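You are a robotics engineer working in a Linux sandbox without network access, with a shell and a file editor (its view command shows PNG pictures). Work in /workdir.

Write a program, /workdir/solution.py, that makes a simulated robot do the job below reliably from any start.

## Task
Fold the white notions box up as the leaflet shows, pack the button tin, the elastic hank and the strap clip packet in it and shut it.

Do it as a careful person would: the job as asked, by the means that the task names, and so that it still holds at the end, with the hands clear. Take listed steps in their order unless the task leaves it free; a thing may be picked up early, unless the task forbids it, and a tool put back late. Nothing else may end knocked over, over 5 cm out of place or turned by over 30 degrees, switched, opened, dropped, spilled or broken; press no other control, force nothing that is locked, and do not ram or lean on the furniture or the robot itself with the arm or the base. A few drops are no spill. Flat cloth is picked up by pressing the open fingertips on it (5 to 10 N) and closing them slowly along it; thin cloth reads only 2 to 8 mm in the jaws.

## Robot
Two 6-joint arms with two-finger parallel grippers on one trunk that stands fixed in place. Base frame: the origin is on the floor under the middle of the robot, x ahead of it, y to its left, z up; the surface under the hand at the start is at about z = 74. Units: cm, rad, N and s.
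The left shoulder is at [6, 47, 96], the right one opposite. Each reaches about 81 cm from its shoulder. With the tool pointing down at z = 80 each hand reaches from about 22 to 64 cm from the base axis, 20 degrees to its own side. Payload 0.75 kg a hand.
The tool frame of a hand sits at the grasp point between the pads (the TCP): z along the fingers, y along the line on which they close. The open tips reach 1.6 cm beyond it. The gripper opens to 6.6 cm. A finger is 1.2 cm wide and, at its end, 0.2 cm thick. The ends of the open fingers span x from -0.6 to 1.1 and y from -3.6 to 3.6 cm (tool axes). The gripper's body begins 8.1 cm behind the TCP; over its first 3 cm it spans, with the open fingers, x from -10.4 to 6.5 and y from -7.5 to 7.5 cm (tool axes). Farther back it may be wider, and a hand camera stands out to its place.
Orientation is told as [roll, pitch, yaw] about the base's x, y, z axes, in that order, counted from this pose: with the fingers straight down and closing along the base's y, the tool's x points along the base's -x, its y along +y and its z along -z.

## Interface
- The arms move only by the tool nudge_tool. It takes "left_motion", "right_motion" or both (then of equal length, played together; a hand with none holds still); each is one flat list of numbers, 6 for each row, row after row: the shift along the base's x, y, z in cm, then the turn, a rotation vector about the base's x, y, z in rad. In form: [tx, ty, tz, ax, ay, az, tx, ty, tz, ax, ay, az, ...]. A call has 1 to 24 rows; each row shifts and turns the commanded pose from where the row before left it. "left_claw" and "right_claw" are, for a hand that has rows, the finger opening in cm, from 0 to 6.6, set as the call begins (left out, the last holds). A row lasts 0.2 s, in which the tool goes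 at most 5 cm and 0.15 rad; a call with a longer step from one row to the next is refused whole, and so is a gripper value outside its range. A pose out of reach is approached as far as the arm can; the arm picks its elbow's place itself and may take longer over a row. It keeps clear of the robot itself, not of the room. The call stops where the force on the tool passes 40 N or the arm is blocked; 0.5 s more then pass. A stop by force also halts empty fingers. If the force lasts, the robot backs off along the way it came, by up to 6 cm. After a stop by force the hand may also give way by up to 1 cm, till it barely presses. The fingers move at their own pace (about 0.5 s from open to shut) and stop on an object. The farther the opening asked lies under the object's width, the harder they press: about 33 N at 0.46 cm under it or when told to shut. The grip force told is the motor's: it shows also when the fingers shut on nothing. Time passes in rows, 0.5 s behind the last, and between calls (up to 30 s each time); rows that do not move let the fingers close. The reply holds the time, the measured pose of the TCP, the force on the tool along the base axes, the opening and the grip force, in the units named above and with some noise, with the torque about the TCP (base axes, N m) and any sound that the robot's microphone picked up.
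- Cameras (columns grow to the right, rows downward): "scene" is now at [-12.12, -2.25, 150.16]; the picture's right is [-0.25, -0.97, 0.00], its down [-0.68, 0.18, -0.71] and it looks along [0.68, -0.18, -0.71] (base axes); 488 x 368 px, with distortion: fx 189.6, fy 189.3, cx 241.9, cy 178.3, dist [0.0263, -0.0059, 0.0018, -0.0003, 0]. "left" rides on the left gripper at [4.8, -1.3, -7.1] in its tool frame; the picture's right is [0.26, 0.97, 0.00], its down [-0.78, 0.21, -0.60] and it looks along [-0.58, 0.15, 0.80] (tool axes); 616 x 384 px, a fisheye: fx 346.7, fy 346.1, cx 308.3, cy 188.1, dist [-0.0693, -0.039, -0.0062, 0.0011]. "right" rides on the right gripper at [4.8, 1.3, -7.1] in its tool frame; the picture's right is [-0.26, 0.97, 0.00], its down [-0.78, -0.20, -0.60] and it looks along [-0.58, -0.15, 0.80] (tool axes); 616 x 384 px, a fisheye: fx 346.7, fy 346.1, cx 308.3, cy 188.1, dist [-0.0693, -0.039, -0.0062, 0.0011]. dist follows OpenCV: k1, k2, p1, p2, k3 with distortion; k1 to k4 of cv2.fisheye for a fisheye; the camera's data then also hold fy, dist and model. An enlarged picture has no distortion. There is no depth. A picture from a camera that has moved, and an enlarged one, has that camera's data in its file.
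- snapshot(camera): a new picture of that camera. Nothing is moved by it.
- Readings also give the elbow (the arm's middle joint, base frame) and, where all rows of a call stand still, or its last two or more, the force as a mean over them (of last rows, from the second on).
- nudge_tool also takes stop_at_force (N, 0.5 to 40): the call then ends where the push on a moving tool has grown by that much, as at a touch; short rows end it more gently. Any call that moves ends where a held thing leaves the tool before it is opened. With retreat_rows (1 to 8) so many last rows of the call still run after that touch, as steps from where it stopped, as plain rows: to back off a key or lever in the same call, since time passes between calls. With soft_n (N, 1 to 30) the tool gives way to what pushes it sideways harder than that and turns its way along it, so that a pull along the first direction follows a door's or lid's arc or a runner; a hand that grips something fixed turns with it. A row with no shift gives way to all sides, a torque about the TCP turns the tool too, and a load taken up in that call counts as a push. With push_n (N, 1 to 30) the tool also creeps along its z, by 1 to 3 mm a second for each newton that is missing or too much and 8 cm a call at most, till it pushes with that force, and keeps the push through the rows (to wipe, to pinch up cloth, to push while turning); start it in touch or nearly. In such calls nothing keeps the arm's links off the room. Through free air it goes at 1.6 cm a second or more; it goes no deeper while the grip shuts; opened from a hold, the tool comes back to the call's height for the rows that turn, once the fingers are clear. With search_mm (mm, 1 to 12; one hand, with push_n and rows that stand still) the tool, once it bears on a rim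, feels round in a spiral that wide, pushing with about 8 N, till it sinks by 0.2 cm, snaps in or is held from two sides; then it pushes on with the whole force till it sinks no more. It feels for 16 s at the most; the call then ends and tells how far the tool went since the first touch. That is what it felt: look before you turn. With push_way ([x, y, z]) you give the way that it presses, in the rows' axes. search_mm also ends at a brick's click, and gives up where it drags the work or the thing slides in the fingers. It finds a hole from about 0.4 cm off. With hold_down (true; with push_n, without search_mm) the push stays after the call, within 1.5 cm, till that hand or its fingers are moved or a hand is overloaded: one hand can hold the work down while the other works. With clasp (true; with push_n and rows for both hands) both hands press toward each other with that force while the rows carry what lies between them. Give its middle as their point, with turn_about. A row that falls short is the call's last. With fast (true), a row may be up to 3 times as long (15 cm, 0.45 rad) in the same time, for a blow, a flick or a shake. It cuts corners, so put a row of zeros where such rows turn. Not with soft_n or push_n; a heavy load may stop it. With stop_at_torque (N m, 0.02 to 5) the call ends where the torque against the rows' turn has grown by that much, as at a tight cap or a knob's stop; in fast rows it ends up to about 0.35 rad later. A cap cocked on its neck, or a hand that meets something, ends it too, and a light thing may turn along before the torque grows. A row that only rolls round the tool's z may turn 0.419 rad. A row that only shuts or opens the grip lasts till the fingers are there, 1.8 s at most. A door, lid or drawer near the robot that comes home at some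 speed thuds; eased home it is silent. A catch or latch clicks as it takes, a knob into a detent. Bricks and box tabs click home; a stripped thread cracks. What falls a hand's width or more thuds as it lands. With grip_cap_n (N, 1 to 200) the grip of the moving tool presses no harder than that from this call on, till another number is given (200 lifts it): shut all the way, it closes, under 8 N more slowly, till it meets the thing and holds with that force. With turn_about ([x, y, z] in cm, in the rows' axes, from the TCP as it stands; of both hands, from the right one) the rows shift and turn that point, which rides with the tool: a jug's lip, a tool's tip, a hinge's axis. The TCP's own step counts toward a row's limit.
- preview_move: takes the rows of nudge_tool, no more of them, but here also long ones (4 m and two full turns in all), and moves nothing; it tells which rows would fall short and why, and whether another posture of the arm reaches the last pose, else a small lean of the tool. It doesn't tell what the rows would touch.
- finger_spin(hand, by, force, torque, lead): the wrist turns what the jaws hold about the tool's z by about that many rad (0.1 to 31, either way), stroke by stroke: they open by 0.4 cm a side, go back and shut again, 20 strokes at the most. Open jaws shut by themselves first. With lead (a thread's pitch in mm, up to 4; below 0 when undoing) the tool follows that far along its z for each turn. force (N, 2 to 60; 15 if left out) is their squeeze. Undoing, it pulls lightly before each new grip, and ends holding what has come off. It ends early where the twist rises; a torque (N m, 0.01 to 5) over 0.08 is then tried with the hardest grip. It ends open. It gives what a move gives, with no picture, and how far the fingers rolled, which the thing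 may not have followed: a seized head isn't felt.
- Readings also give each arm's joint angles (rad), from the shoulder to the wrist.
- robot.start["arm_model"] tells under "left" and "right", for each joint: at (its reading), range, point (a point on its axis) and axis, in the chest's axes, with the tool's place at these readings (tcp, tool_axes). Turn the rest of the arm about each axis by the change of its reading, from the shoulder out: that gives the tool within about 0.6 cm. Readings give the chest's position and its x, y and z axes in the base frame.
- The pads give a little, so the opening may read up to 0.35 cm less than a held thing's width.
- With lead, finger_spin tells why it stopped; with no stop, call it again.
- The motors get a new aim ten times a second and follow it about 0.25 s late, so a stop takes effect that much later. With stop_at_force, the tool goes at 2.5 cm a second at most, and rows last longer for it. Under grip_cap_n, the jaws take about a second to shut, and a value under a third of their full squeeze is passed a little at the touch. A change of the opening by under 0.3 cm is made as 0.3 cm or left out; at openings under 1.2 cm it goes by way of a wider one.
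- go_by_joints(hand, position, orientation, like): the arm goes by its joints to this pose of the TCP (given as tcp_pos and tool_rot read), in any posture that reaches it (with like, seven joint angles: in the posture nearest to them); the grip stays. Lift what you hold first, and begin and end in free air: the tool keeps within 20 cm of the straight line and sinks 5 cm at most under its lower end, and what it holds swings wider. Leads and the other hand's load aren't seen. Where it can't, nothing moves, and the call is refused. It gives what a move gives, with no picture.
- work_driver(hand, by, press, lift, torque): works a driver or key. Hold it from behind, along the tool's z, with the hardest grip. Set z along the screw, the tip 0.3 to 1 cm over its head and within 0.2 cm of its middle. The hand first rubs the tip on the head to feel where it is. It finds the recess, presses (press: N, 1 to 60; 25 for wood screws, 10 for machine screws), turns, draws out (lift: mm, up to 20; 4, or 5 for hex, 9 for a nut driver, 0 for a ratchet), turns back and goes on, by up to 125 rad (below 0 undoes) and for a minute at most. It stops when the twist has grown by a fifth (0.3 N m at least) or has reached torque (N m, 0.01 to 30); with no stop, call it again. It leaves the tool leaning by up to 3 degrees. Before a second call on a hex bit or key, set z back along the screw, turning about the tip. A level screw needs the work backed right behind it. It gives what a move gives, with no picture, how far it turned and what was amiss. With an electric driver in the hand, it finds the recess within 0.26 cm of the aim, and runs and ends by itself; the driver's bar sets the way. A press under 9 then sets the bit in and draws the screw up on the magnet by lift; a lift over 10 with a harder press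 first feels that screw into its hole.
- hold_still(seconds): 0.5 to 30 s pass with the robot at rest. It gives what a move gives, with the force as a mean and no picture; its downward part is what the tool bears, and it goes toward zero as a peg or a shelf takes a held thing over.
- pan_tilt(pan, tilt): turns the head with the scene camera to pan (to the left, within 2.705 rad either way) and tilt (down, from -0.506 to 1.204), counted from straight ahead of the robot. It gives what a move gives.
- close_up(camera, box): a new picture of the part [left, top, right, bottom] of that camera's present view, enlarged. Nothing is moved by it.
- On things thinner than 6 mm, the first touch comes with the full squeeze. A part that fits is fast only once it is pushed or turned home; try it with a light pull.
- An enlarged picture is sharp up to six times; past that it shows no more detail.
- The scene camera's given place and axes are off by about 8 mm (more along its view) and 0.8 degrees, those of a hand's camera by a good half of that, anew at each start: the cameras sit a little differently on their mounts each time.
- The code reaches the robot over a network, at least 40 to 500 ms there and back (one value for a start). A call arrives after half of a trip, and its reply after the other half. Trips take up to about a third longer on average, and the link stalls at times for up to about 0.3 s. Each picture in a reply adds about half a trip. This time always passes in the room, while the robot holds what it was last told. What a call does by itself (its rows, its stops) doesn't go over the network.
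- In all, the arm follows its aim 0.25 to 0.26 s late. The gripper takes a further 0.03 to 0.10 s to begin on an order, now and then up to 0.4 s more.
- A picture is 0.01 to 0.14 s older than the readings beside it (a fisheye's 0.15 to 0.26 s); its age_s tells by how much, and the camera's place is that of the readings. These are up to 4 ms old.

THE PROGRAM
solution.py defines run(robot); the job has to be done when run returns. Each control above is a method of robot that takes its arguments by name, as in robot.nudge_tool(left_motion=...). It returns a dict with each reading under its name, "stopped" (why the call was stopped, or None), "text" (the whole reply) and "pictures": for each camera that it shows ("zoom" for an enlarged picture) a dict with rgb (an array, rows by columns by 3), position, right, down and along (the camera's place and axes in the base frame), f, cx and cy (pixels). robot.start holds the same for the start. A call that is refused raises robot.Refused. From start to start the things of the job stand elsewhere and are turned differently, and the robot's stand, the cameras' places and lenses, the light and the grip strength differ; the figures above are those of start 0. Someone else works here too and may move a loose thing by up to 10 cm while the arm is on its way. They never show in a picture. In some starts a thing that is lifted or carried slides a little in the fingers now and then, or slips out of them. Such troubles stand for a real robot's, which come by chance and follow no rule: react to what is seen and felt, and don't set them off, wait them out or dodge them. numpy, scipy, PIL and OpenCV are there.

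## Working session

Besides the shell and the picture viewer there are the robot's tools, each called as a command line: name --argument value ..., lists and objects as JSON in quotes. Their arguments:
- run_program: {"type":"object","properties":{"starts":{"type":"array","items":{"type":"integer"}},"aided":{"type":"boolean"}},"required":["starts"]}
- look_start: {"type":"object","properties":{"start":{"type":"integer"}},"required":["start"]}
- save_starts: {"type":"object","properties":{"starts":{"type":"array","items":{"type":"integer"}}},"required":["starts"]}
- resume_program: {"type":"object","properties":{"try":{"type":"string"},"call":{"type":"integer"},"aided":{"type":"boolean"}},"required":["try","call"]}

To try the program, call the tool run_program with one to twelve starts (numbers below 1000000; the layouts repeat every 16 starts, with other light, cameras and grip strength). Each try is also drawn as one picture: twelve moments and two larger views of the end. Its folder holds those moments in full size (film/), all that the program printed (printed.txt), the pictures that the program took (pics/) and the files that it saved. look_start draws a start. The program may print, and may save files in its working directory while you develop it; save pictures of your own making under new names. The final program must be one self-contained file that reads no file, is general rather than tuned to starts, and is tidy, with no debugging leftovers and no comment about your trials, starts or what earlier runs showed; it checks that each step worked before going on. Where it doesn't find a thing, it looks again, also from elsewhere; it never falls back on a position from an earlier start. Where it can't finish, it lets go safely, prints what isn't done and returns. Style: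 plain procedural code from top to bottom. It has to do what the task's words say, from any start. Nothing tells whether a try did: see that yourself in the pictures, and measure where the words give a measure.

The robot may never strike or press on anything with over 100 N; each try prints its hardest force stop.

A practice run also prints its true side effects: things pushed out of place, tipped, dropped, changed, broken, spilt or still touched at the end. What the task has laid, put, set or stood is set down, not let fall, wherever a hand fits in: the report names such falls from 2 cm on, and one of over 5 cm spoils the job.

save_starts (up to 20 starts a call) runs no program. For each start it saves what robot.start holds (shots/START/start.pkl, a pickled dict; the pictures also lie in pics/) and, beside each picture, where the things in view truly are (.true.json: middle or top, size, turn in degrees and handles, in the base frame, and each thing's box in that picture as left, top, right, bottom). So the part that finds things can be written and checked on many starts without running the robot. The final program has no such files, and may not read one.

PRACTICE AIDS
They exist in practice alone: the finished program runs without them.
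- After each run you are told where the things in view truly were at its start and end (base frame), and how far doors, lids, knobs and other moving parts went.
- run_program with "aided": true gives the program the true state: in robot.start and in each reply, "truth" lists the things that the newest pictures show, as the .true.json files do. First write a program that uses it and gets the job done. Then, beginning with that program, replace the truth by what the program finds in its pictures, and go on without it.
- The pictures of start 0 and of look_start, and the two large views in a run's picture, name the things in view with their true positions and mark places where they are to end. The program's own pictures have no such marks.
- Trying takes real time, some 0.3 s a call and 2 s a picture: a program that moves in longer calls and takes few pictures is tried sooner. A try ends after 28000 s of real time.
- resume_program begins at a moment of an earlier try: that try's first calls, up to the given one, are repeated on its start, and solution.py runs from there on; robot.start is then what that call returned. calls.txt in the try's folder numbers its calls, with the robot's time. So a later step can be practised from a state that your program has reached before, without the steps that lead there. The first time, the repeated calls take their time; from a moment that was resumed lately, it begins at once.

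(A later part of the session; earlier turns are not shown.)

```bash
cd /workdir && sed -n 1450,1880p solution.py
```

```text
def thing(name, body, patch, tint, spot):
    """A thing to pack: its shape, that of its coloured part, tests of log colours for that, and its spot in the box."""
    return SimpleNamespace(name=name, body=body, patch=patch, tint=np.array(tint), spot=spot,
                           width=np.ptp(body[:, 1]), round=len(body) > 12, place=None)


DRUM = np.array([(*2.5 * way, z) for way in COMPASS for z in (0.0, 2.1)])
TIN = thing('button tin', DRUM, DRUM, [(1.0, -1.7, 0.7, -0.16)], (-3.0, 2.9, 0.0))
HANK = thing('elastic hank', slab(7.8, 4.0, 1.8), slab(3.05, 3.95, 1.8), [(0.0, 1.0, -1.0, -0.2), (-1.0, 1.4, -0.4, 0.0)],
             (3.6, 1.5, np.pi / 2))
PACKET = thing('strap clip packet', slab(6.2, 4.2, 2.0), slab(6.2, 4.2, 2.0), [(-1.0, 0.0, 1.0, -0.45)], (-2.7, -3.6, 0.0))
THINGS = (TIN, HANK, PACKET)


def level_at(point):
    """The height of what a thing lies on there: the table, or the card that lies on it."""
    spot = in_box([*point[:2], TABLE])[None, :2]
    lying = [name for name in NAMES if all(abs(fold(n)) < 15 for n in ancestors(name))]
    return TABLE + 2 * HALF * any(inside(spot, PANELS[name][3])[0] for name in lying)


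def laid(points, place, level=None):
    """Points of a thing that lies at this place (x, y and the direction of its length)."""
    return points @ turn(UP * place[2]).T + [*place[:2], level_at(place) if level is None else level]


def dark_ends(cam, light, place):
    """Whether the hank's black ends show on both sides of its band."""
    points = laid(np.array(block((-2.8, 0.0, 2.8), np.linspace(-1.5, 1.5, 7), (1.8,))), place)
    rows = map_coordinates(light, project(cam, points).T[::-1], order=1, mode='nearest').reshape(3, 7)
    first, band, last = np.percentile(rows, 70, axis=1)
    return band - max(first, last) > 0.45


def spot_thing(picture, item):
    """The place at which a thing's outline fits a patch of its colour, and how badly; None if there is no such patch.

    The patch has to take in the thing's whole top; its sides may be hidden, or too dark to show their colour.
    """
    source = picture['source']
    cam, fingers, _ = camera_of(picture, S.x, S.arm[source].slack if source in HANDS else 0.0)
    logs = log_colours(picture, S.white[source])
    mask = (logs @ item.tint[:, :3].T + item.tint[:, 3] > 0).all(2).astype(np.uint8)
    mask = cv2.morphologyEx(mask, cv2.MORPH_CLOSE, np.ones((5, 5), np.uint8))
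    tops, upper = TOPS[in_view(cam, TOPS, 0)], item.patch[:, 2] > 0
    pixels, best = project(cam, tops), None
    for contour in cv2.findContours(mask, cv2.RETR_EXTERNAL, cv2.CHAIN_APPROX_SIMPLE)[0] if len(tops) else []:
        reach = (contour[:, 0] @ COMPASS.T).max(0) + 0.5
        away = np.linalg.norm(pixels - (reach @ COMPASS) * 2 / len(COMPASS), axis=1)
        start = tops[away.argmin()]
        distance, level = np.linalg.norm(start - cam['position']), level_at(start)
        scale = cam['f'] / distance
        if away.min() > 1.5 * scale or not 2.0 < 2 * reach.mean() / scale < 10.0 or cam['position'][2] - start[2] < 0.55 * distance:
            continue

        def miss(place):
            corners = (project(cam, laid(item.patch, place, level)) @ COMPASS.T - reach) / scale
            top, whole = corners[upper].max(0), corners.max(0)
            return np.where(np.abs(top) < np.abs(whole), top, whole) * np.where(top * whole < 0, 0.4, 1.0)

        for yaw in [0.0] if item.round else np.radians([0, 45, 90, 135]):
            fit = least_squares(miss, [*start[:2], yaw], loss='soft_l1', f_scale=0.1, max_nfev=25)
            badness, top = np.abs(fit.fun).mean(), laid(item.patch[upper], fit.x, level)
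            clear = in_view(cam, top, 0).all() and not any(hidden_by(solid, cam['position'], top, 0).any() for solid in fingers)
            if clear and badness < (best[1] if best else 0.6) and (item is not HANK or dark_ends(cam, logs[..., 1], fit.x)):
                best = fit.x, badness
    return best


def see_thing(picture, item, within=np.inf):
    """Take a thing's place from a picture; tells whether the picture shows it, this near to its last place."""
    found = spot_thing(picture, item)
    if found is None or found[1] > 0.25:
        return False
    place = found[0]
    if item.place is not None:
        if np.linalg.norm((place - item.place)[:2]) > within:
            return False
        place[2] = item.place[2] + (0.0 if item.round else wrap(2 * (place[2] - item.place[2])) / 2)
    item.place = place
    return True


def find_thing(item):
    """Search the table for a thing with the head camera, and if need be with the hands' cameras."""
    side = -1 if item is PACKET else 1
    near = [] if item.place is None else [(*item.place[:2], 18)]
    for x, y, half_width in near + [(42, 34 * side, 26), (40, 0, 26), (42, -34 * side, 26)]:
        if see_thing(take_close(np.array([x, y, TABLE]), half_width), item):
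            return
    for hand in HANDS[::side]:
        for x, y in ((28, 36), (26, 50), (28, 14), (28, -4), (36, 26)):
            go(hand, (np.array([x, y * SIGN[hand], 98.0]), tool_axes(-UP, [0, 1, 0])), OPEN)
            if see_thing(take(hand), item):
                return park(hand)
        park(hand)
    raise Trouble(f'the {item.name} is not to be seen')


# ---------------------------------------------------------------- moving the three things

def grip_pose(place, pitch, lift=0.0):
    """The pose with the fingertips astride a thing at this place, or so high over the table."""
    R = turn(UP * place[2]) @ tool_axes([np.sin(pitch), 0, -np.cos(pitch)], [0, 1, 0])
    return tip_pose(np.r_[place[:2], (TABLE + lift if lift else level_at(place)) + 0.6], R)


def view_pose(place, pitch, height):
    p, R = grip_pose(place, pitch, height)
    return p + 0.35 * height * R[:, 0], R


def carry_poses(start, goal, pitch, lift):
    """The poses of a carry, which is as high as the lift only where the walls are, and of setting down."""
    places = np.linspace(start, goal, int(np.linalg.norm((goal - start)[:2]) / 2) + 2)
    away = [np.abs(in_box([*place[:2], 0])[:2]).max() for place in places]
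    heights = np.interp(away, [13.5, 16.0], [lift, min(lift, 4.6)])
    return [grip_pose(place, pitch, height) for place, height in zip(places, heights)] + [grip_pose(goal, pitch)]


def plan_carry(item, goal, lift):
    """Choose a hand, its turn round the thing, the goal's turn and a pitch of the fingers that the arm manages well."""
    plans = []
    for hand in HANDS:
        for yaw in item.place[2] + np.arange(0, 2 * np.pi, np.pi / (4 if item.round else 1)):
            for swing in wrap(goal[2] - yaw + np.arange(0, 2 * np.pi, np.pi / (2 if item.round else 1))):
                for pitch in (0.0, 0.2, -0.2, 0.35, -0.35) if abs(swing) < (0.8 if item.round else 2.8) else ():
                    start, end = np.r_[item.place[:2], yaw], np.r_[goal[:2], yaw + swing]
                    way = [grip_pose(place, pitch, lift) for place in np.linspace(start, end, 4)]
                    margin = ease(hand, [view_pose(start, pitch, 10), grip_pose(start, pitch), *way, view_pose(end, pitch, 10)])
                    if margin > 0.03:
                        plans.append((margin - 0.4 * abs(pitch) - 0.02 * abs(swing), hand, yaw, yaw + swing, pitch))
    if not plans:
        raise Trouble(f'the {item.name} lies out of reach')
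    return max(plans)[1:]


def come_over(hand, item, pitch):
    """Bring the open hand down over a thing in stages; tells whether the thing was seen to stay in its place."""
    for height, within in ((10.0, 3.0), (5.0, 0.7)):
        before = item.place.copy()
        go(hand, view_pose(before, pitch, height), OPEN, height)
        if not see_thing(take(hand), item):
            park(hand)
            find_thing(item)
            return False
        if np.linalg.norm((item.place - before) * [1, 1, 5]) > within:
            return False
    return True


def holds(hand, item):
    return abs(opening(hand) - item.width) < 0.7


def carry(item, goal, lift):
    """One try at taking a thing to a goal, at this height over the table. The hand ends looking at where it left it."""
    hand, item.place[2], end_yaw, pitch = plan_carry(item, goal, lift)
    if not come_over(hand, item, pitch) or is_packed(item):
        return park(hand)
    goal, pose = np.r_[goal[:2], end_yaw], grip_pose(item.place, pitch)
    glide(hand, [raised(pose, 2.5)], 1.5, min(OPEN, item.width + 2.0))
    in_free_air(hand)
    settle(hand, raised(pose, 2.5))
    if not glide(hand, [pose], 0.8):
        glide(hand, [pose] * 7, 1.0, 0.0, grip_cap_n=30)
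    if holds(hand, item):
        *over, down = carry_poses(item.place, goal, pitch, lift)
        stopped = glide(hand, over, 2.0, loaded=True)
        in_free_air(hand)
        item.place[:2] = tip_now(hand)[:2]
        if not stopped and holds(hand, item):
            settle(hand, over[-1])
            glide(hand, [raised(down, 1.0)], 1.0, loaded=True) or glide(hand, [down] * 2, 0.4, loaded=True)
            item.place = goal
    glide(hand, [pose_now(hand)] * 4, 1.0, min(OPEN, item.width + 0.8))
    rise(hand, 7.0)
    go(hand, view_pose(item.place, pitch, 10.0), OPEN, 10.0)
    picture = take(hand)
    seen = {other.name: see_thing(picture, other, np.inf if other is item else 4.0) for other in THINGS}
    park(hand)
    if not seen[item.name]:
        find_thing(item)


def room_beside(shapes):
    """For each cell of the grid, how far it is from the nearest of these outlines."""
    return GRID * cv2.distanceTransform(1 - cover(shapes, 1e4 * UP, TABLE), cv2.DIST_L2, 5)


def room_at(room, points):
    return room[tuple(np.clip(np.round((points[:, :2] - GRID_CORNER) / GRID).astype(int), 0, np.array(GRID_SHAPE) - 1).T)]


def clear_the_way(goal):
    """Set aside what lies where the box slides to the goal, or where the fingers work at its edges there."""
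    for item in THINGS:
        for _ in range(4):
            on_way = room_beside([shape for place in np.linspace(S.x[PLACE], goal, 8) for shape in box_outlines(place)])
            room = np.minimum(on_way + 1.5, room_beside(box_outlines(goal)))
            if is_packed(item) or room_at(room, laid(item.body, item.place)).min() > 2.7:
                break
            room = np.minimum(room, room_beside([laid(other.body, other.place) for other in THINGS if other is not item]))
            spots = TOPS[(TOPS[:, 0] > 31) & (TOPS[:, 0] < 48), :2]
            shortfall = [4.0 - room_at(room, laid(item.body, np.r_[spot, item.place[2]], TABLE)).min() for spot in spots]
            cost = np.linalg.norm(spots - item.place[:2], axis=1) + 30 * np.maximum(0, shortfall)
            park(*HANDS)
            carry(item, np.r_[spots[cost.argmin()], item.place[2]], 3.2)


def spot_in_box(item):
    return np.r_[at_box([*item.spot[:2], 0])[:2], S.x[2] + item.spot[2]]


def is_packed(item):
    """Whether a thing lies near its spot and clear of where the wings and the flap come down."""
    points = in_box(laid(item.body, item.place))[:, :2]
    return np.abs(points).max() < 6.7 and np.linalg.norm(points.mean(0) - item.spot[:2]) < 1.0


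def pack_things():
    for item in THINGS:
        find_thing(item)
    for _ in range(14):
        outside = [item for item in THINGS if not is_packed(item)]
        if not outside:
            return
        see_box()
        carry(outside[0], spot_in_box(outside[0]), 5.8)
    raise Trouble(f'the {outside[0].name} is not in the box')


# ---------------------------------------------------------------- the lid

LID_END = -29.28
TUCK_WIDTH = 4.6


def fold_wings_and_flap():
    """The wings are to slide in freely; the flap is left springy, as its press on the front wall keeps the lid shut."""
    hold_down('left', (0, -16.5), lean=0.85)
    crease(crease_job('right', 'near wing', (-7.7, -24), 3.45, (1, 0)), 91, 155)
    crease(crease_job('right', 'far wing', (7.7, -24), 3.45, (1, 0)), 91, 150)
    park('right')
    hold_down('left', (0, -14), lean=0.85)
    crease(crease_job('right', 'flap', (0, LID_END), 3.32, (0, 1)), 58, 112)
    park('right')
    let_up()


def lid_angles(steep):
    """How the two creases share the lid's turn from the table; the back wall's gives way first."""
    wall = min(90.0, max(0.6 * steep, steep - 8))
    return {'back wall': wall, 'lid': steep - wall}


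def tilted(lean):
    """Tool axes with the fingers leaning by this many degrees from straight down towards the front wall."""
    return box_axes() @ tool_axes([0, np.sin(np.radians(lean)), -np.cos(np.radians(lean))], [0, 1, 0])


def wing_pose(angles):
    """The pose with the near wing between the fingertips."""
    lean = np.radians(np.interp(sum(angles.values()), [0, 80], [-5, 25]))
    R = box_axes() @ tool_axes([0, -np.sin(lean), -np.cos(lean)], [1, 0, 0])
    return tip_pose(on_panel('near wing', [-9.5, -19.5, 0], angles), R)


def raise_back_wall(goal):
    """Lift the lid by a wing, near its crease, so that the back wall is what folds."""
    start = {name: fold(name) for name in ('back wall', 'lid')}
    pose = wing_pose(start)
    go('right', raised(pose, 3.0), 3.0)
    settle('right', raised(pose, 3.0), 0.25)
    glide('right', [pose], 1.0)
    glide('right', [pose] * 6, 1.0, 0.0, grip_cap_n=8)
    way = [(wing_pose(lid_angles(steep)), min(steep / 8, 2.6) * box_axes() @ np.r_[0, ray(90 - steep)])
           for steep in np.linspace(sum(start.values()), goal, 24)]
    stopped = follow('right', way)
    if not stopped:
        note(S.robot.hold_still(seconds=12))
        glide('right', [wing_pose({'back wall': steep, 'lid': 0}) for steep in np.linspace(goal, 0.5 * goal, 12)], 2.0, push=0)
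    glide('right', [pose_aimed('right')] * 3, 1.0, 3.0, 0)
    shift('right', box_axes() @ [0, 3, 6], 2.0)
    in_free_air('right')


def push_pose(angles, gap=0.2, back=0.0):
    """The pose with the shut fingertips on the lid's outer face."""
    steep = sum(angles.values())
    from_end = np.interp(steep, [50, 110, 135, 155], [4.0, 8.5, 8.5, 8.0]) - back
    return tip_pose(on_panel('lid', [0, LID_END + from_end, -HALF - gap], angles), tilted(np.interp(steep, [34, 85], [82, 45])))


def swing_lid(goal):
    """Get the right fingertips under the lid and push it over, until the wings are inside the side walls.

    The left hand holds the front wall down with the back of a finger, as its sharp tip would dig into the fold.
    """
    start = {name: fold(name) for name in ('back wall', 'lid')}
    hold_down('left', (0, 6.7), 4.45, 1.15)
    go('right', push_pose(start, 1.5, 6.5), 0.0, 22.0)
    glide('right', [push_pose(start, 1.2)], 1.5)
    follow('right', [(push_pose(lid_angles(steep)), 2.5 * box_axes() @ np.r_[0, ray(90 - steep)])
                     for steep in np.linspace(sum(start.values()), goal, 48)])
    S.holder = None
    glide('left', [pose_aimed('left')] * 3, push=0)
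    shift('left', box_axes() @ [0, 6, 4.5], 1.5)
    in_free_air('left')


def tuck_pose(steep, from_end, tilt=24.0, width=TUCK_WIDTH):
    """The pose with one fingertip on the lid and the other, by the jaws' tilt against the lid, before the flap."""
    R = tilted(180 - steep - tilt)
    return on_panel('lid', [0, LID_END + from_end, -HALF], lid_angles(steep)) - R @ (TIP - [0, width / 2, 0]), R


def back_pose(gap):
    """The pose with the back of the shut fingers against the top of the back wall."""
    return tip_pose(at_box([0, -9.3 - gap, 2.2]), tilted(14))


def tuck_flap(steep):
    """The left hand takes the lid over and pushes the flap in against the right, which backs the box; then down."""
    forward = box_axes() @ [0, 1, 0]
    go('left', raised(tuck_pose(steep, 2.0), 2.0), TUCK_WIDTH, 16.0)
    settle('left', raised(tuck_pose(steep, 2.0), 2.0), 0.25)
    glide('left', [tuck_pose(steep, 2.0), tuck_pose(steep + 3, 2.0)], 0.7, push=-2 * UP)
    shift('right', 2 * UP - 4 * forward, 1.5, push=0)
    glide('right', [raised(back_pose(3.5), 6.0), back_pose(2.0)], 2.0)
    in_free_air('right')
    glide('left', [tuck_pose(163, 2.2)], 0.5)
    glide('right', [back_pose(0.0)], 0.5)
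    way = line_path('left', [tuck_pose(163, 4.7)] * 3, 0.25)
    press = np.interp(np.linspace(0, 1, len(way)), [0.4, 0.85], [0, 9])[:, None] * forward
    drive({'left': way, 'right': line_path('right', [back_pose(0.0)], 1.0)}, pushes={'left': -press - 3 * UP, 'right': press})
    glide('left', [tuck_pose(172.5, 4.7)] * 2, 0.3)
    for width, tilt, force in ((5.3, 20, 5), (6.0, 17, 0), (OPEN, 13, 0)):
        drive({'left': line_path('left', [tuck_pose(172.5, 4.7, tilt, width)] * 2, 1.0),
               'right': line_path('right', [back_pose(0.0)], 1.0)},
              {'left': width}, {'left': -force * forward - 3 * UP, 'right': force * forward})
    shift('right', 2 * UP - 5 * forward, 1.5)
    glide('left', [tuck_pose(180, 4.7, -8, OPEN)], 0.4)
    glide('left', [tuck_pose(180, 4.7, -8, OPEN)] * 6, push=-12 * UP)
    glide('left', [pose_aimed('left')] * 3, push=0)


def see_lid(*guesses):
    """See how the back wall and the lid stand, near one of the guesses; gives the lid's turn from the table."""
    for half_width in (26, 18, 34):
        loosen(0.5, 2.0)
        if study(take_close(at_box([0, -6, 6]), half_width), [dict(zip(('back wall', 'lid'), guess)) for guess in guesses]):
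            return fold('back wall') + fold('lid')
    raise Trouble('the lid is not to be seen')


def shut_lid():
    park(*HANDS)
    for _ in range(6):
        steep = see_lid((0, 0), (35, 0), (60, 58), (75, 65), (88, 82), (88, 92))
        if steep > 175:
            return
        if steep < 25:
            hold_down('left', FREE_SPOT)
            raise_back_wall(85)
            rise('right', 22.0)
            if see_lid((35, 0), (0, 0), (50, 0)) < 25:
                continue
        swing_lid(153)
        if abs(see_lid((90, 62), (60, 58)) - 153) < 12:
            tuck_flap(153)
        park(*HANDS)
    raise Trouble('the lid does not stay shut')


# ---------------------------------------------------------------- the job

STEPS = (('fold the side walls up', fold_sides), ('turn the ears in', fold_ears),
         ('set the side walls upright', set_sides_upright), ('fold and lock the front wall', fold_front),
         ('fold the wings and the flap', fold_wings_and_flap), ('pack the three things', pack_things),
         ('shut the lid', shut_lid))


def let_go():
    """Take all pressure off the box and get both hands clear of it."""
    S.holder = None
    for hand in HANDS:
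        glide(hand, [pose_now(hand)] * 3, 1.0, push=0)
        glide(hand, [pose_now(hand)] * 3, 1.0, min(OPEN, opening(hand) + 1.0))
    park(*HANDS)


def work_at(step):
    """Do a step. Where it fails, let go, find the box anew, bring it back to its place and go on from what is seen."""
    for _ in range(2):
        try:
            return step()
        except Trouble as trouble:
            print('Again:', trouble)
            let_go()
            loosen(0.5, 3.0)
            if find_box() and step is not shut_lid:
                slide_box()
    step()


def run(robot):
    S.robot = robot
    note(robot.start)
    reset_belief()
    S.arm = {hand: load_arm(hand) for hand in HANDS}
    for hand in HANDS:
        start_from_here(hand)
    left = list(STEPS)
    try:
        get_ready()
        slide_box()
        while left:
            work_at(left[0][1])
            left.pop(0)
    except (Trouble, robot.Refused) as trouble:
        print(f'Stopped, as {trouble}. Not done: {", ".join(name for name, _ in left)}.')
        let_go()
```

run_program --starts '[100,101,102,103,104,105,106,107,108,109,110,111]' --aided false

```text
start 100: the program ran to its end; ended at 1125 s after 535 calls; force stops 1, the hardest at 40 N; side effects: none; picture: runs/105_start100/film.png
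truly, at the start (base frame, cm): white notions box middle [44.3, 12.3, 74.1], turned -169.0 degrees; button tin middle [37.4, 39.1, 75.0], turned -83.0 degrees; white notions box inside top [44.3, 12.1, 74.3], turned -169.0 degrees; elastic hank middle [49.0, 36.9, 74.9], turned -89.0 degrees; strap clip packet middle [45.6, -27.3, 75.0], turned -119.0 degrees; white notions box right lid wing middle [39.2, -10.5, 74.1], turned to 0.0 degrees (shut 90.0, open 0.0); white notions box right back ear middle [36.3, -0.2, 74.1], turned to 0.0 degrees (shut 90.0, open 0.0); white notions box lid middle [48.3, -8.4, 74.1], turned to 0.0 degrees (shut 90.0, open 0.0); white notions box back wall middle [46.4, 1.7, 74.1], turned to -0.0 degrees (shut 90.0, open 0.0); white notions box inner wall middle [41.3, 27.8, 74.1], turned to 0.0 degrees (shut 90.0, open 0.0); white notions box right side middle [34.2, 10.3, 74.1], turned to 0.0 degrees (shut 90.0, open 0.0); white notions box wall top middle [41.8, 25.4, 74.1], turned to -0.0 degrees (shut 90.0, open 0.0); white notions box left front ear middle [52.3, 25.1, 74.1], turned to -0.0 degrees (shut 90.0, open 0.0); white notions box front wall middle [42.2, 22.9, 74.1], turned to -0.0 degrees (shut 90.0, open 0.0); white notions box lid flap middle [50.2, -18.1, 74.1], turned to 0.0 degrees (shut 90.0, open 0.0); white notions box left lid wing middle [57.6, -6.9, 74.1], turned to 0.0 degrees (shut 90.0, open 0.0)
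truly, at the end (base frame, cm): white notions box middle [39.2, 4.8, 74.1], turned 177.0 degrees; button tin middle [36.6, 7.9, 75.3], turned -63.0 degrees; white notions box inside top [39.2, 4.6, 74.3], turned 177.0 degrees; elastic hank middle [42.8, 6.2, 75.2], turned -93.0 degrees; strap clip packet middle [36.2, 1.4, 75.3], turned 178.0 degrees; white notions box wall top middle [39.6, 13.1, 78.4], turned to 94.9 degrees (shut 90.0, open 0.0); white notions box front wall middle [39.6, 13.4, 76.3], turned to 89.3 degrees (shut 90.0, open 0.0); white notions box lid flap middle [39.5, 12.3, 76.7], turned to 86.5 degrees (shut 90.0, open 0.0); white notions box inner wall middle [39.6, 12.7, 76.3], turned to 84.1 degrees (shut 90.0, open 0.0); white notions box right side middle [31.0, 5.1, 76.3], turned to 89.8 degrees (shut 90.0, open 0.0); white notions box right lid wing middle [31.5, 4.7, 76.8], turned to 90.3 degrees (shut 90.0, open 0.0); white notions box lid middle [39.2, 4.1, 78.4], turned to 92.9 degrees (shut 90.0, open 0.0); white notions box right back ear middle [33.1, -3.3, 76.3], turned to 89.3 degrees (shut 90.0, open 0.0); white notions box back wall middle [38.8, -4.0, 76.3], turned to 87.1 degrees (shut 90.0, open 0.0); white notions box left lid wing middle [46.5, 4.0, 76.8], turned to 103.0 degrees (shut 90.0, open 0.0); white notions box left back ear middle [44.5, -3.8, 76.3], turned to 89.3 degrees (shut 90.0, open 0.0)
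truly, parts that move: white notions box right lid wing turns from 90 (shut) to 0 (open) degrees: 0 at the start, 0 to 159.1 on the way, 90.3 at the end; white notions box right back ear turns from 90 (shut) to 0 (open) degrees: 0 at the start, -27.4 to 141.1 on the way, 89.3 at the end; white notions box lid turns from 90 (shut) to 0 (open) degrees: 0 at the start, -0.4 to 92.9 on the way, 92.9 at the end; white notions box back wall turns from 90 (shut) to 0 (open) degrees: -0 at the start, -0.2 to 90.6 on the way, 87.1 at the end; white notions box inner wall turns from 90 (shut) to 0 (open) degrees: 0 at the start, 0 to 110.4 on the way, 84.1 at the end; white notions box right side turns from 90 (shut) to 0 (open) degrees: 0 at the start, -1.9 to 145.8 on the way, 89.8 at the end; white notions box wall top turns from 90 (shut) to 0 (open) degrees: -0 at the start, -0 to 97.5 on the way, 94.9 at the end; white notions box left front ear turns from 90 (shut) to 0 (open) degrees: -0 at the start, -29 to 145.3 on the way, 89.5 at the end

start 101: the program ran to its end; ended at 937 s after 481 calls; force stops 0; side effects: none; picture: runs/105_start101/film.png
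truly, at the start (base frame, cm): white notions box middle [43.3, -1.1, 74.1], turned 147.0 degrees; button tin middle [33.3, 27.3, 75.0], turned -81.0 degrees; white notions box inside top [43.2, -1.3, 74.3], turned 147.0 degrees; elastic hank middle [47.2, 28.3, 74.9], turned -91.0 degrees; strap clip packet middle [45.1, -40.9, 75.0], turned -66.0 degrees; white notions box back wall middle [37.5, -10.2, 74.1], turned to -0.0 degrees (shut 90.0, open 0.0); white notions box lid middle [31.9, -18.9, 74.1], turned to 0.0 degrees (shut 90.0, open 0.0); white notions box left back ear middle [46.2, -15.7, 74.1], turned to 0.0 degrees (shut 90.0, open 0.0); white notions box left lid wing middle [39.6, -24.2, 74.1], turned to 0.0 degrees (shut 90.0, open 0.0); white notions box right lid wing middle [23.9, -14.1, 74.1], turned to 0.0 degrees (shut 90.0, open 0.0); white notions box right back ear middle [28.8, -4.6, 74.1], turned to 0.0 degrees (shut 90.0, open 0.0); white notions box left side middle [52.0, -6.7, 74.1], turned to 0.0 degrees (shut 90.0, open 0.0); white notions box lid flap middle [26.6, -27.2, 74.1], turned to 0.0 degrees (shut 90.0, open 0.0); white notions box right front ear middle [40.6, 13.7, 74.1], turned to -0.0 degrees (shut 90.0, open 0.0); white notions box right side middle [34.6, 4.4, 74.1], turned to 0.0 degrees (shut 90.0, open 0.0); white notions box wall top middle [50.5, 10.1, 74.1], turned to 0.0 degrees (shut 90.0, open 0.0)
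truly, at the end (base frame, cm): white notions box middle [38.3, 4.5, 74.1], turned 178.0 degrees; button tin middle [35.4, 7.3, 75.3], turned -100.0 degrees; white notions box inside top [38.3, 4.4, 74.3], turned 178.0 degrees; elastic hank middle [41.7, 5.8, 75.2], turned -92.0 degrees; strap clip packet middle [35.7, 1.0, 75.3], turned -2.0 degrees; white notions box wall top middle [38.6, 12.9, 78.4], turned to 94.9 degrees (shut 90.0, open 0.0); white notions box front wall middle [38.6, 13.2, 76.3], turned to 89.4 degrees (shut 90.0, open 0.0); white notions box inner wall middle [38.6, 12.5, 76.3], turned to 84.1 degrees (shut 90.0, open 0.0); white notions box lid flap middle [38.5, 12.1, 76.3], turned to 85.3 degrees (shut 90.0, open 0.0); white notions box right side middle [30.2, 4.8, 76.3], turned to 89.8 degrees (shut 90.0, open 0.0); white notions box right lid wing middle [30.6, 4.3, 76.6], turned to 90.2 degrees (shut 90.0, open 0.0); white notions box lid middle [38.3, 3.8, 78.2], turned to 94.3 degrees (shut 90.0, open 0.0); white notions box right back ear middle [32.4, -3.6, 76.3], turned to 89.3 degrees (shut 90.0, open 0.0); white notions box back wall middle [38.1, -4.2, 76.3], turned to 87.2 degrees (shut 90.0, open 0.0); white notions box left back ear middle [43.8, -4.0, 76.3], turned to 89.3 degrees (shut 90.0, open 0.0); white notions box left lid wing middle [45.6, 3.9, 76.6], turned to 103.0 degrees (shut 90.0, open 0.0)
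truly, parts that move: white notions box back wall turns from 90 (shut) to 0 (open) degrees: -0 at the start, -0.3 to 90.6 on the way, 87.2 at the end; white notions box lid turns from 90 (shut) to 0 (open) degrees: 0 at the start, -0.3 to 94.3 on the way, 94.3 at the end; white notions box left back ear turns from 90 (shut) to 0 (open) degrees: 0 at the start, -27.6 to 149.1 on the way, 89.3 at the end; white notions box left lid wing turns from 90 (shut) to 0 (open) degrees: 0 at the start, 0 to 172 on the way, 103 at the end; white notions box right lid wing turns from 90 (shut) to 0 (open) degrees: 0 at the start, 0 to 159.4 on the way, 90.2 at the end; white notions box right back ear turns from 90 (shut) to 0 (open) degrees: 0 at the start, -25.7 to 143.2 on the way, 89.3 at the end; white notions box left side turns from 90 (shut) to 0 (open) degrees: 0 at the start, -0.1 to 146 on the way, 89.8 at the end; white notions box lid flap turns from 90 (shut) to 0 (open) degrees: 0 at the start, 0 to 127.8 on the way, 85.3 at the end

start 102: the program ran to its end; ended at 1108 s after 514 calls; force stops 0; side effects: none; picture: runs/105_start102/film.png
truly, at the start (base frame, cm): white notions box middle [40.2, 2.2, 74.1], turned 156.0 degrees; button tin middle [32.4, 25.8, 75.0], turned -103.0 degrees; white notions box inside top [40.1, 2.0, 74.3], turned 156.0 degrees; elastic hank middle [46.3, 29.0, 74.9], turned -68.0 degrees; strap clip packet middle [41.5, -39.6, 75.0], turned -101.0 degrees; white notions box inner wall middle [46.6, 16.6, 74.1], turned to 0.0 degrees (shut 90.0, open 0.0); white notions box right front ear middle [35.2, 16.5, 74.1], turned to -0.0 degrees (shut 90.0, open 0.0); white notions box wall top middle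 [45.6, 14.4, 74.1], turned to -0.0 degrees (shut 90.0, open 0.0); white notions box front wall middle [44.6, 12.1, 74.1], turned to -0.0 degrees (shut 90.0, open 0.0); white notions box back wall middle [35.8, -7.7, 74.1], turned to -0.0 degrees (shut 90.0, open 0.0); white notions box lid middle [31.6, -17.1, 74.1], turned to 0.0 degrees (shut 90.0, open 0.0); white notions box right lid wing middle [23.0, -13.6, 74.1], turned to 0.0 degrees (shut 90.0, open 0.0); white notions box right back ear middle [26.4, -3.5, 74.1], turned to 0.0 degrees (shut 90.0, open 0.0); white notions box left lid wing middle [40.1, -21.2, 74.1], turned to 0.0 degrees (shut 90.0, open 0.0); white notions box left back ear middle [45.2, -11.8, 74.1], turned to 0.0 degrees (shut 90.0, open 0.0); white notions box lid flap middle [27.6, -26.1, 74.1], turned to 0.0 degrees (shut 90.0, open 0.0)
truly, at the end (base frame, cm): white notions box middle [38.9, 4.6, 74.1], turned 175.0 degrees; button tin middle [36.3, 8.0, 75.3], turned -115.0 degrees; white notions box inside top [38.9, 4.5, 74.3], turned 175.0 degrees; elastic hank middle [42.4, 5.9, 75.2], turned -95.0 degrees; strap clip packet middle [36.1, 1.2, 75.3], turned 175.0 degrees; white notions box wall top middle [39.6, 13.0, 78.4], turned to 94.9 degrees (shut 90.0, open 0.0); white notions box front wall middle [39.6, 13.3, 76.3], turned to 89.3 degrees (shut 90.0, open 0.0); white notions box inner wall middle [39.6, 12.6, 76.3], turned to 84.1 degrees (shut 90.0, open 0.0); white notions box lid flap middle [39.5, 12.1, 76.1], turned to 84.6 degrees (shut 90.0, open 0.0); white notions box right side middle [30.8, 5.3, 76.3], turned to 89.8 degrees (shut 90.0, open 0.0); white notions box right lid wing middle [31.2, 4.8,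 76.5], turned to 89.4 degrees (shut 90.0, open 0.0); white notions box lid middle [38.8, 3.9, 78.1], turned to 94.9 degrees (shut 90.0, open 0.0); white notions box right back ear middle [32.5, -3.2, 76.3], turned to 89.3 degrees (shut 90.0, open 0.0); white notions box back wall middle [38.2, -4.1, 76.3], turned to 87.3 degrees (shut 90.0, open 0.0); white notions box left back ear middle [43.9, -4.2, 76.3], turned to 89.3 degrees (shut 90.0, open 0.0); white notions box left lid wing middle [46.2, 3.5, 76.5], turned to 100.3 degrees (shut 90.0, open 0.0)
truly, parts that move: white notions box inner wall turns from 90 (shut) to 0 (open) degrees: 0 at the start, -0.1 to 110.9 on the way, 84.1 at the end; white notions box right front ear turns from 90 (shut) to 0 (open) degrees: -0 at the start, -23.1 to 143.7 on the way, 89.5 at the end; white notions box wall top turns from 90 (shut) to 0 (open) degrees: -0 at the start, -0 to 97.8 on the way, 94.9 at the end; white notions box front wall turns from 90 (shut) to 0 (open) degrees: -0 at the start, -0.1 to 90.7 on the way, 89.3 at the end; white notions box back wall turns from 90 (shut) to 0 (open) degrees: -0 at the start, -0.2 to 90.6 on the way, 87.3 at the end; white notions box lid turns from 90 (shut) to 0 (open) degrees: 0 at the start, -0.4 to 94.9 on the way, 94.9 at the end; white notions box right lid wing turns from 90 (shut) to 0 (open) degrees: 0 at the start, 0 to 158.1 on the way, 89.4 at the end; white notions box right back ear turns from 90 (shut) to 0 (open) degrees: 0 at the start, -23.1 to 141.3 on the way, 89.3 at the end

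start 103: the program ran to its end; ended at 908 s after 475 calls; force stops 0; side effects: none; picture: runs/105_start103/film.png
truly, at the start (base frame, cm): white notions box middle [45.2, 8.4, 74.1], turned -164.0 degrees; button tin middle [36.8, 32.0, 75.0], turned -92.0 degrees; white notions box inside top [45.3, 8.2, 74.3], turned -164.0 degrees; elastic hank middle [53.2, 30.5, 74.9], turned -95.0 degrees; strap clip packet middle [47.1, -38.6, 75.0], turned -80.0 degrees; white notions box right back ear middle [38.2, -4.7, 74.1], turned to 0.0 degrees (shut 90.0, open 0.0); white notions box right lid wing middle [42.0, -14.7, 74.1], turned to 0.0 degrees (shut 90.0, open 0.0); white notions box right side middle [35.3, 5.6, 74.1], turned to 0.0 degrees (shut 90.0, open 0.0); white notions box wall top middle [41.6, 21.2, 74.1], turned to -0.0 degrees (shut 90.0, open 0.0); white notions box right front ear middle [32.3, 16.3, 74.1], turned to -0.0 degrees (shut 90.0, open 0.0); white notions box inner wall middle [41.0, 23.6, 74.1], turned to 0.0 degrees (shut 90.0, open 0.0); white notions box front wall middle [42.3, 18.8, 74.1], turned to -0.0 degrees (shut 90.0, open 0.0); white notions box back wall middle [48.2, -2.0, 74.1], turned to -0.0 degrees (shut 90.0, open 0.0); white notions box lid middle [50.9, -11.9, 74.1], turned to 0.0 degrees (shut 90.0, open 0.0); white notions box left front ear middle [52.2, 21.8, 74.1], turned to -0.0 degrees (shut 90.0, open 0.0); white notions box left side middle [55.2, 11.2, 74.1], turned to 0.0 degrees (shut 90.0, open 0.0)
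truly, at the end (base frame, cm): white notions box middle [38.1, 4.8, 74.1], turned -180.0 degrees; button tin middle [35.0, 7.7, 75.3], turned -98.0 degrees; white notions box inside top [38.1, 4.6, 74.3], turned -180.0 degrees; elastic hank middle [41.7, 6.1, 75.2], turned -91.0 degrees; strap clip packet middle [36.2, 1.1, 75.3], turned 1.0 degrees; white notions box wall top middle [38.1, 13.2, 78.4], turned to 95.0 degrees (shut 90.0, open 0.0); white notions box front wall middle [38.1, 13.5, 76.3], turned to 89.3 degrees (shut 90.0, open 0.0); white notions box inner wall middle [38.1, 12.8, 76.3], turned to 84.1 degrees (shut 90.0, open 0.0); white notions box lid flap middle [38.1, 12.3, 76.6], turned to 86.1 degrees (shut 90.0, open 0.0); white notions box right side middle [30.0, 4.8, 76.3], turned to 89.8 degrees (shut 90.0, open 0.0); white notions box right lid wing middle [30.4, 4.3, 76.7], turned to 89.6 degrees (shut 90.0, open 0.0); white notions box lid middle [38.1, 4.1, 78.4], turned to 93.4 degrees (shut 90.0, open 0.0); white notions box right back ear middle [32.4, -3.6, 76.3], turned to 89.3 degrees (shut 90.0, open 0.0); white notions box back wall middle [38.2, -4.0, 76.3], turned to 87.2 degrees (shut 90.0, open 0.0); white notions box left lid wing middle [45.5, 4.4, 76.8], turned to 103.1 degrees (shut 90.0, open 0.0); white notions box left back ear middle [43.9, -3.5, 76.3], turned to 89.3 degrees (shut 90.0, open 0.0)
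truly, parts that move: white notions box right back ear turns from 90 (shut) to 0 (open) degrees: 0 at the start, -27.9 to 142.7 on the way, 89.3 at the end; white notions box right lid wing turns from 90 (shut) to 0 (open) degrees: 0 at the start, 0 to 156.9 on the way, 89.6 at the end; white notions box right side turns from 90 (shut) to 0 (open) degrees: 0 at the start, -0.9 to 146.3 on the way, 89.8 at the end; white notions box wall top turns from 90 (shut) to 0 (open) degrees: -0 at the start, -0 to 97.6 on the way, 95 at the end; white notions box right front ear turns from 90 (shut) to 0 (open) degrees: -0 at the start, -27.9 to 142.6 on the way, 89.5 at the end; white notions box inner wall turns from 90 (shut) to 0 (open) degrees: 0 at the start, -0.1 to 110.9 on the way, 84.1 at the end; white notions box front wall turns from 90 (shut) to 0 (open) degrees: -0 at the start, -0.1 to 90.8 on the way, 89.3 at the end; white notions box back wall turns from 90 (shut) to 0 (open) degrees: -0 at the start, -0.3 to 90.6 on the way, 87.2 at the end

start 104: the program ran to its end; ended at 947 s after 499 calls; force stops 1, the hardest at 40 N; side effects: none; picture: runs/105_start104/film.png
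truly, at the start (base frame, cm): white notions box middle [42.9, -2.4, 74.1], turned 178.0 degrees; button tin middle [33.9, 27.8, 75.0], turned -95.0 degrees; white notions box inside top [42.9, -2.5, 74.3], turned 178.0 degrees; elastic hank middle [48.0, 32.0, 74.9], turned -64.0 degrees; strap clip packet middle [39.6, -43.8, 75.0], turned -92.0 degrees; white notions box right back ear middle [32.2, -12.7, 74.1], turned to 0.0 degrees (shut 90.0, open 0.0); white notions box back wall middle [42.4, -13.2, 74.1], turned to -0.0 degrees (shut 90.0, open 0.0); white notions box inner wall middle [43.5, 13.4, 74.1], turned to 0.0 degrees (shut 90.0, open 0.0); white notions box right side middle [32.6, -2.0, 74.1], turned to 0.0 degrees (shut 90.0, open 0.0); white notions box right lid wing middle [32.7, -23.4, 74.1], turned to 0.0 degrees (shut 90.0, open 0.0); white notions box wall top middle [43.4, 10.9, 74.1], turned to -0.0 degrees (shut 90.0, open 0.0); white notions box right front ear middle [33.0, 9.1, 74.1], turned to -0.0 degrees (shut 90.0, open 0.0); white notions box front wall middle [43.3, 8.5, 74.1], turned to -0.0 degrees (shut 90.0, open 0.0); white notions box lid middle [42.0, -23.5, 74.1], turned to 0.0 degrees (shut 90.0, open 0.0); white notions box left back ear middle [52.7, -13.5, 74.1], turned to 0.0 degrees (shut 90.0, open 0.0); white notions box left front ear middle [53.6, 8.3, 74.1], turned to -0.0 degrees (shut 90.0, open 0.0)
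truly, at the end (base frame, cm): white notions box middle [38.9, 4.3, 74.1], turned -176.0 degrees; button tin middle [35.6, 7.0, 75.3], turned -96.0 degrees; white notions box inside top [38.9, 4.1, 74.3], turned -176.0 degrees; elastic hank middle [42.2, 5.9, 75.2], turned -87.0 degrees; strap clip packet middle [36.4, 0.5, 75.3], turned -175.0 degrees; white notions box wall top middle [38.3, 12.6, 78.4], turned to 94.9 degrees (shut 90.0, open 0.0); white notions box front wall middle [38.2, 13.0, 76.3], turned to 89.3 degrees (shut 90.0, open 0.0); white notions box inner wall middle [38.3, 12.3, 76.3], turned to 84.1 degrees (shut 90.0, open 0.0); white notions box lid flap middle [38.3, 11.8, 76.7], turned to 86.5 degrees (shut 90.0, open 0.0); white notions box right side middle [30.7, 3.7, 76.3], turned to 89.8 degrees (shut 90.0, open 0.0); white notions box right back ear middle [33.7, -4.4, 76.3], turned to 89.3 degrees (shut 90.0, open 0.0); white notions box right lid wing middle [31.2, 3.3, 76.8], turned to 89.7 degrees (shut 90.0, open 0.0); white notions box lid middle [38.9, 3.6, 78.4], turned to 92.9 degrees (shut 90.0, open 0.0); white notions box back wall middle [39.5, -4.4, 76.3], turned to 87.1 degrees (shut 90.0, open 0.0); white notions box left lid wing middle [46.2, 4.4, 76.8], turned to 101.5 degrees (shut 90.0, open 0.0); white notions box left side middle [47.0, 4.9, 76.3], turned to 89.8 degrees (shut 90.0, open 0.0)
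truly, parts that move: white notions box right back ear turns from 90 (shut) to 0 (open) degrees: 0 at the start, -23.3 to 144 on the way, 89.3 at the end; white notions box back wall turns from 90 (shut) to 0 (open) degrees: -0 at the start, -0.3 to 90.6 on the way, 87.1 at the end; white notions box inner wall turns from 90 (shut) to 0 (open) degrees: 0 at the start, 0 to 108.9 on the way, 84.1 at the end; white notions box right side turns from 90 (shut) to 0 (open) degrees: 0 at the start, 0 to 144.3 on the way, 89.8 at the end; white notions box right lid wing turns from 90 (shut) to 0 (open) degrees: 0 at the start, 0 to 159.3 on the way, 89.7 at the end; white notions box wall top turns from 90 (shut) to 0 (open) degrees: -0 at the start, -0 to 97.4 on the way, 94.9 at the end; white notions box right front ear turns from 90 (shut) to 0 (open) degrees: -0 at the start, -23.3 to 144.3 on the way, 89.5 at the end; white notions box front wall turns from 90 (shut) to 0 (open) degrees: -0 at the start, -0.2 to 90.9 on the way, 89.3 at the end

start 105: the program ran to its end; ended at 1056 s after 506 calls; force stops 0; side effects: none; picture: runs/105_start105/film.png
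truly, at the start (base frame, cm): white notions box middle [46.0, 0.3, 74.1], turned -175.0 degrees; button tin middle [37.5, 26.3, 75.0], turned -77.0 degrees; white notions box inside top [46.0, 0.1, 74.3], turned -175.0 degrees; elastic hank middle [50.0, 26.7, 74.9], turned -110.0 degrees; strap clip packet middle [49.2, -43.3, 75.0], turned -127.0 degrees; white notions box right back ear middle [36.7, -11.3, 74.1], turned to 0.0 degrees (shut 90.0, open 0.0); white notions box right lid wing middle [38.6, -21.9, 74.1], turned to 0.0 degrees (shut 90.0, open 0.0); white notions box right front ear middle [34.8, 10.4, 74.1], turned to -0.0 degrees (shut 90.0, open 0.0); white notions box right side middle [35.7, -0.6, 74.1], turned to 0.0 degrees (shut 90.0, open 0.0); white notions box back wall middle [47.0, -10.5, 74.1], turned to -0.0 degrees (shut 90.0, open 0.0); white notions box wall top middle [44.8, 13.6, 74.1], turned to -0.0 degrees (shut 90.0, open 0.0); white notions box lid middle [47.9, -20.8, 74.1], turned to 0.0 degrees (shut 90.0, open 0.0); white notions box front wall middle [45.1, 11.1, 74.1], turned to -0.0 degrees (shut 90.0, open 0.0); white notions box inner wall middle [44.6, 16.0, 74.1], turned to 0.0 degrees (shut 90.0, open 0.0); white notions box lid flap middle [48.7, -30.6, 74.1], turned to 0.0 degrees (shut 90.0, open 0.0); white notions box left back ear middle [57.2, -9.5, 74.1], turned to 0.0 degrees (shut 90.0, open 0.0)
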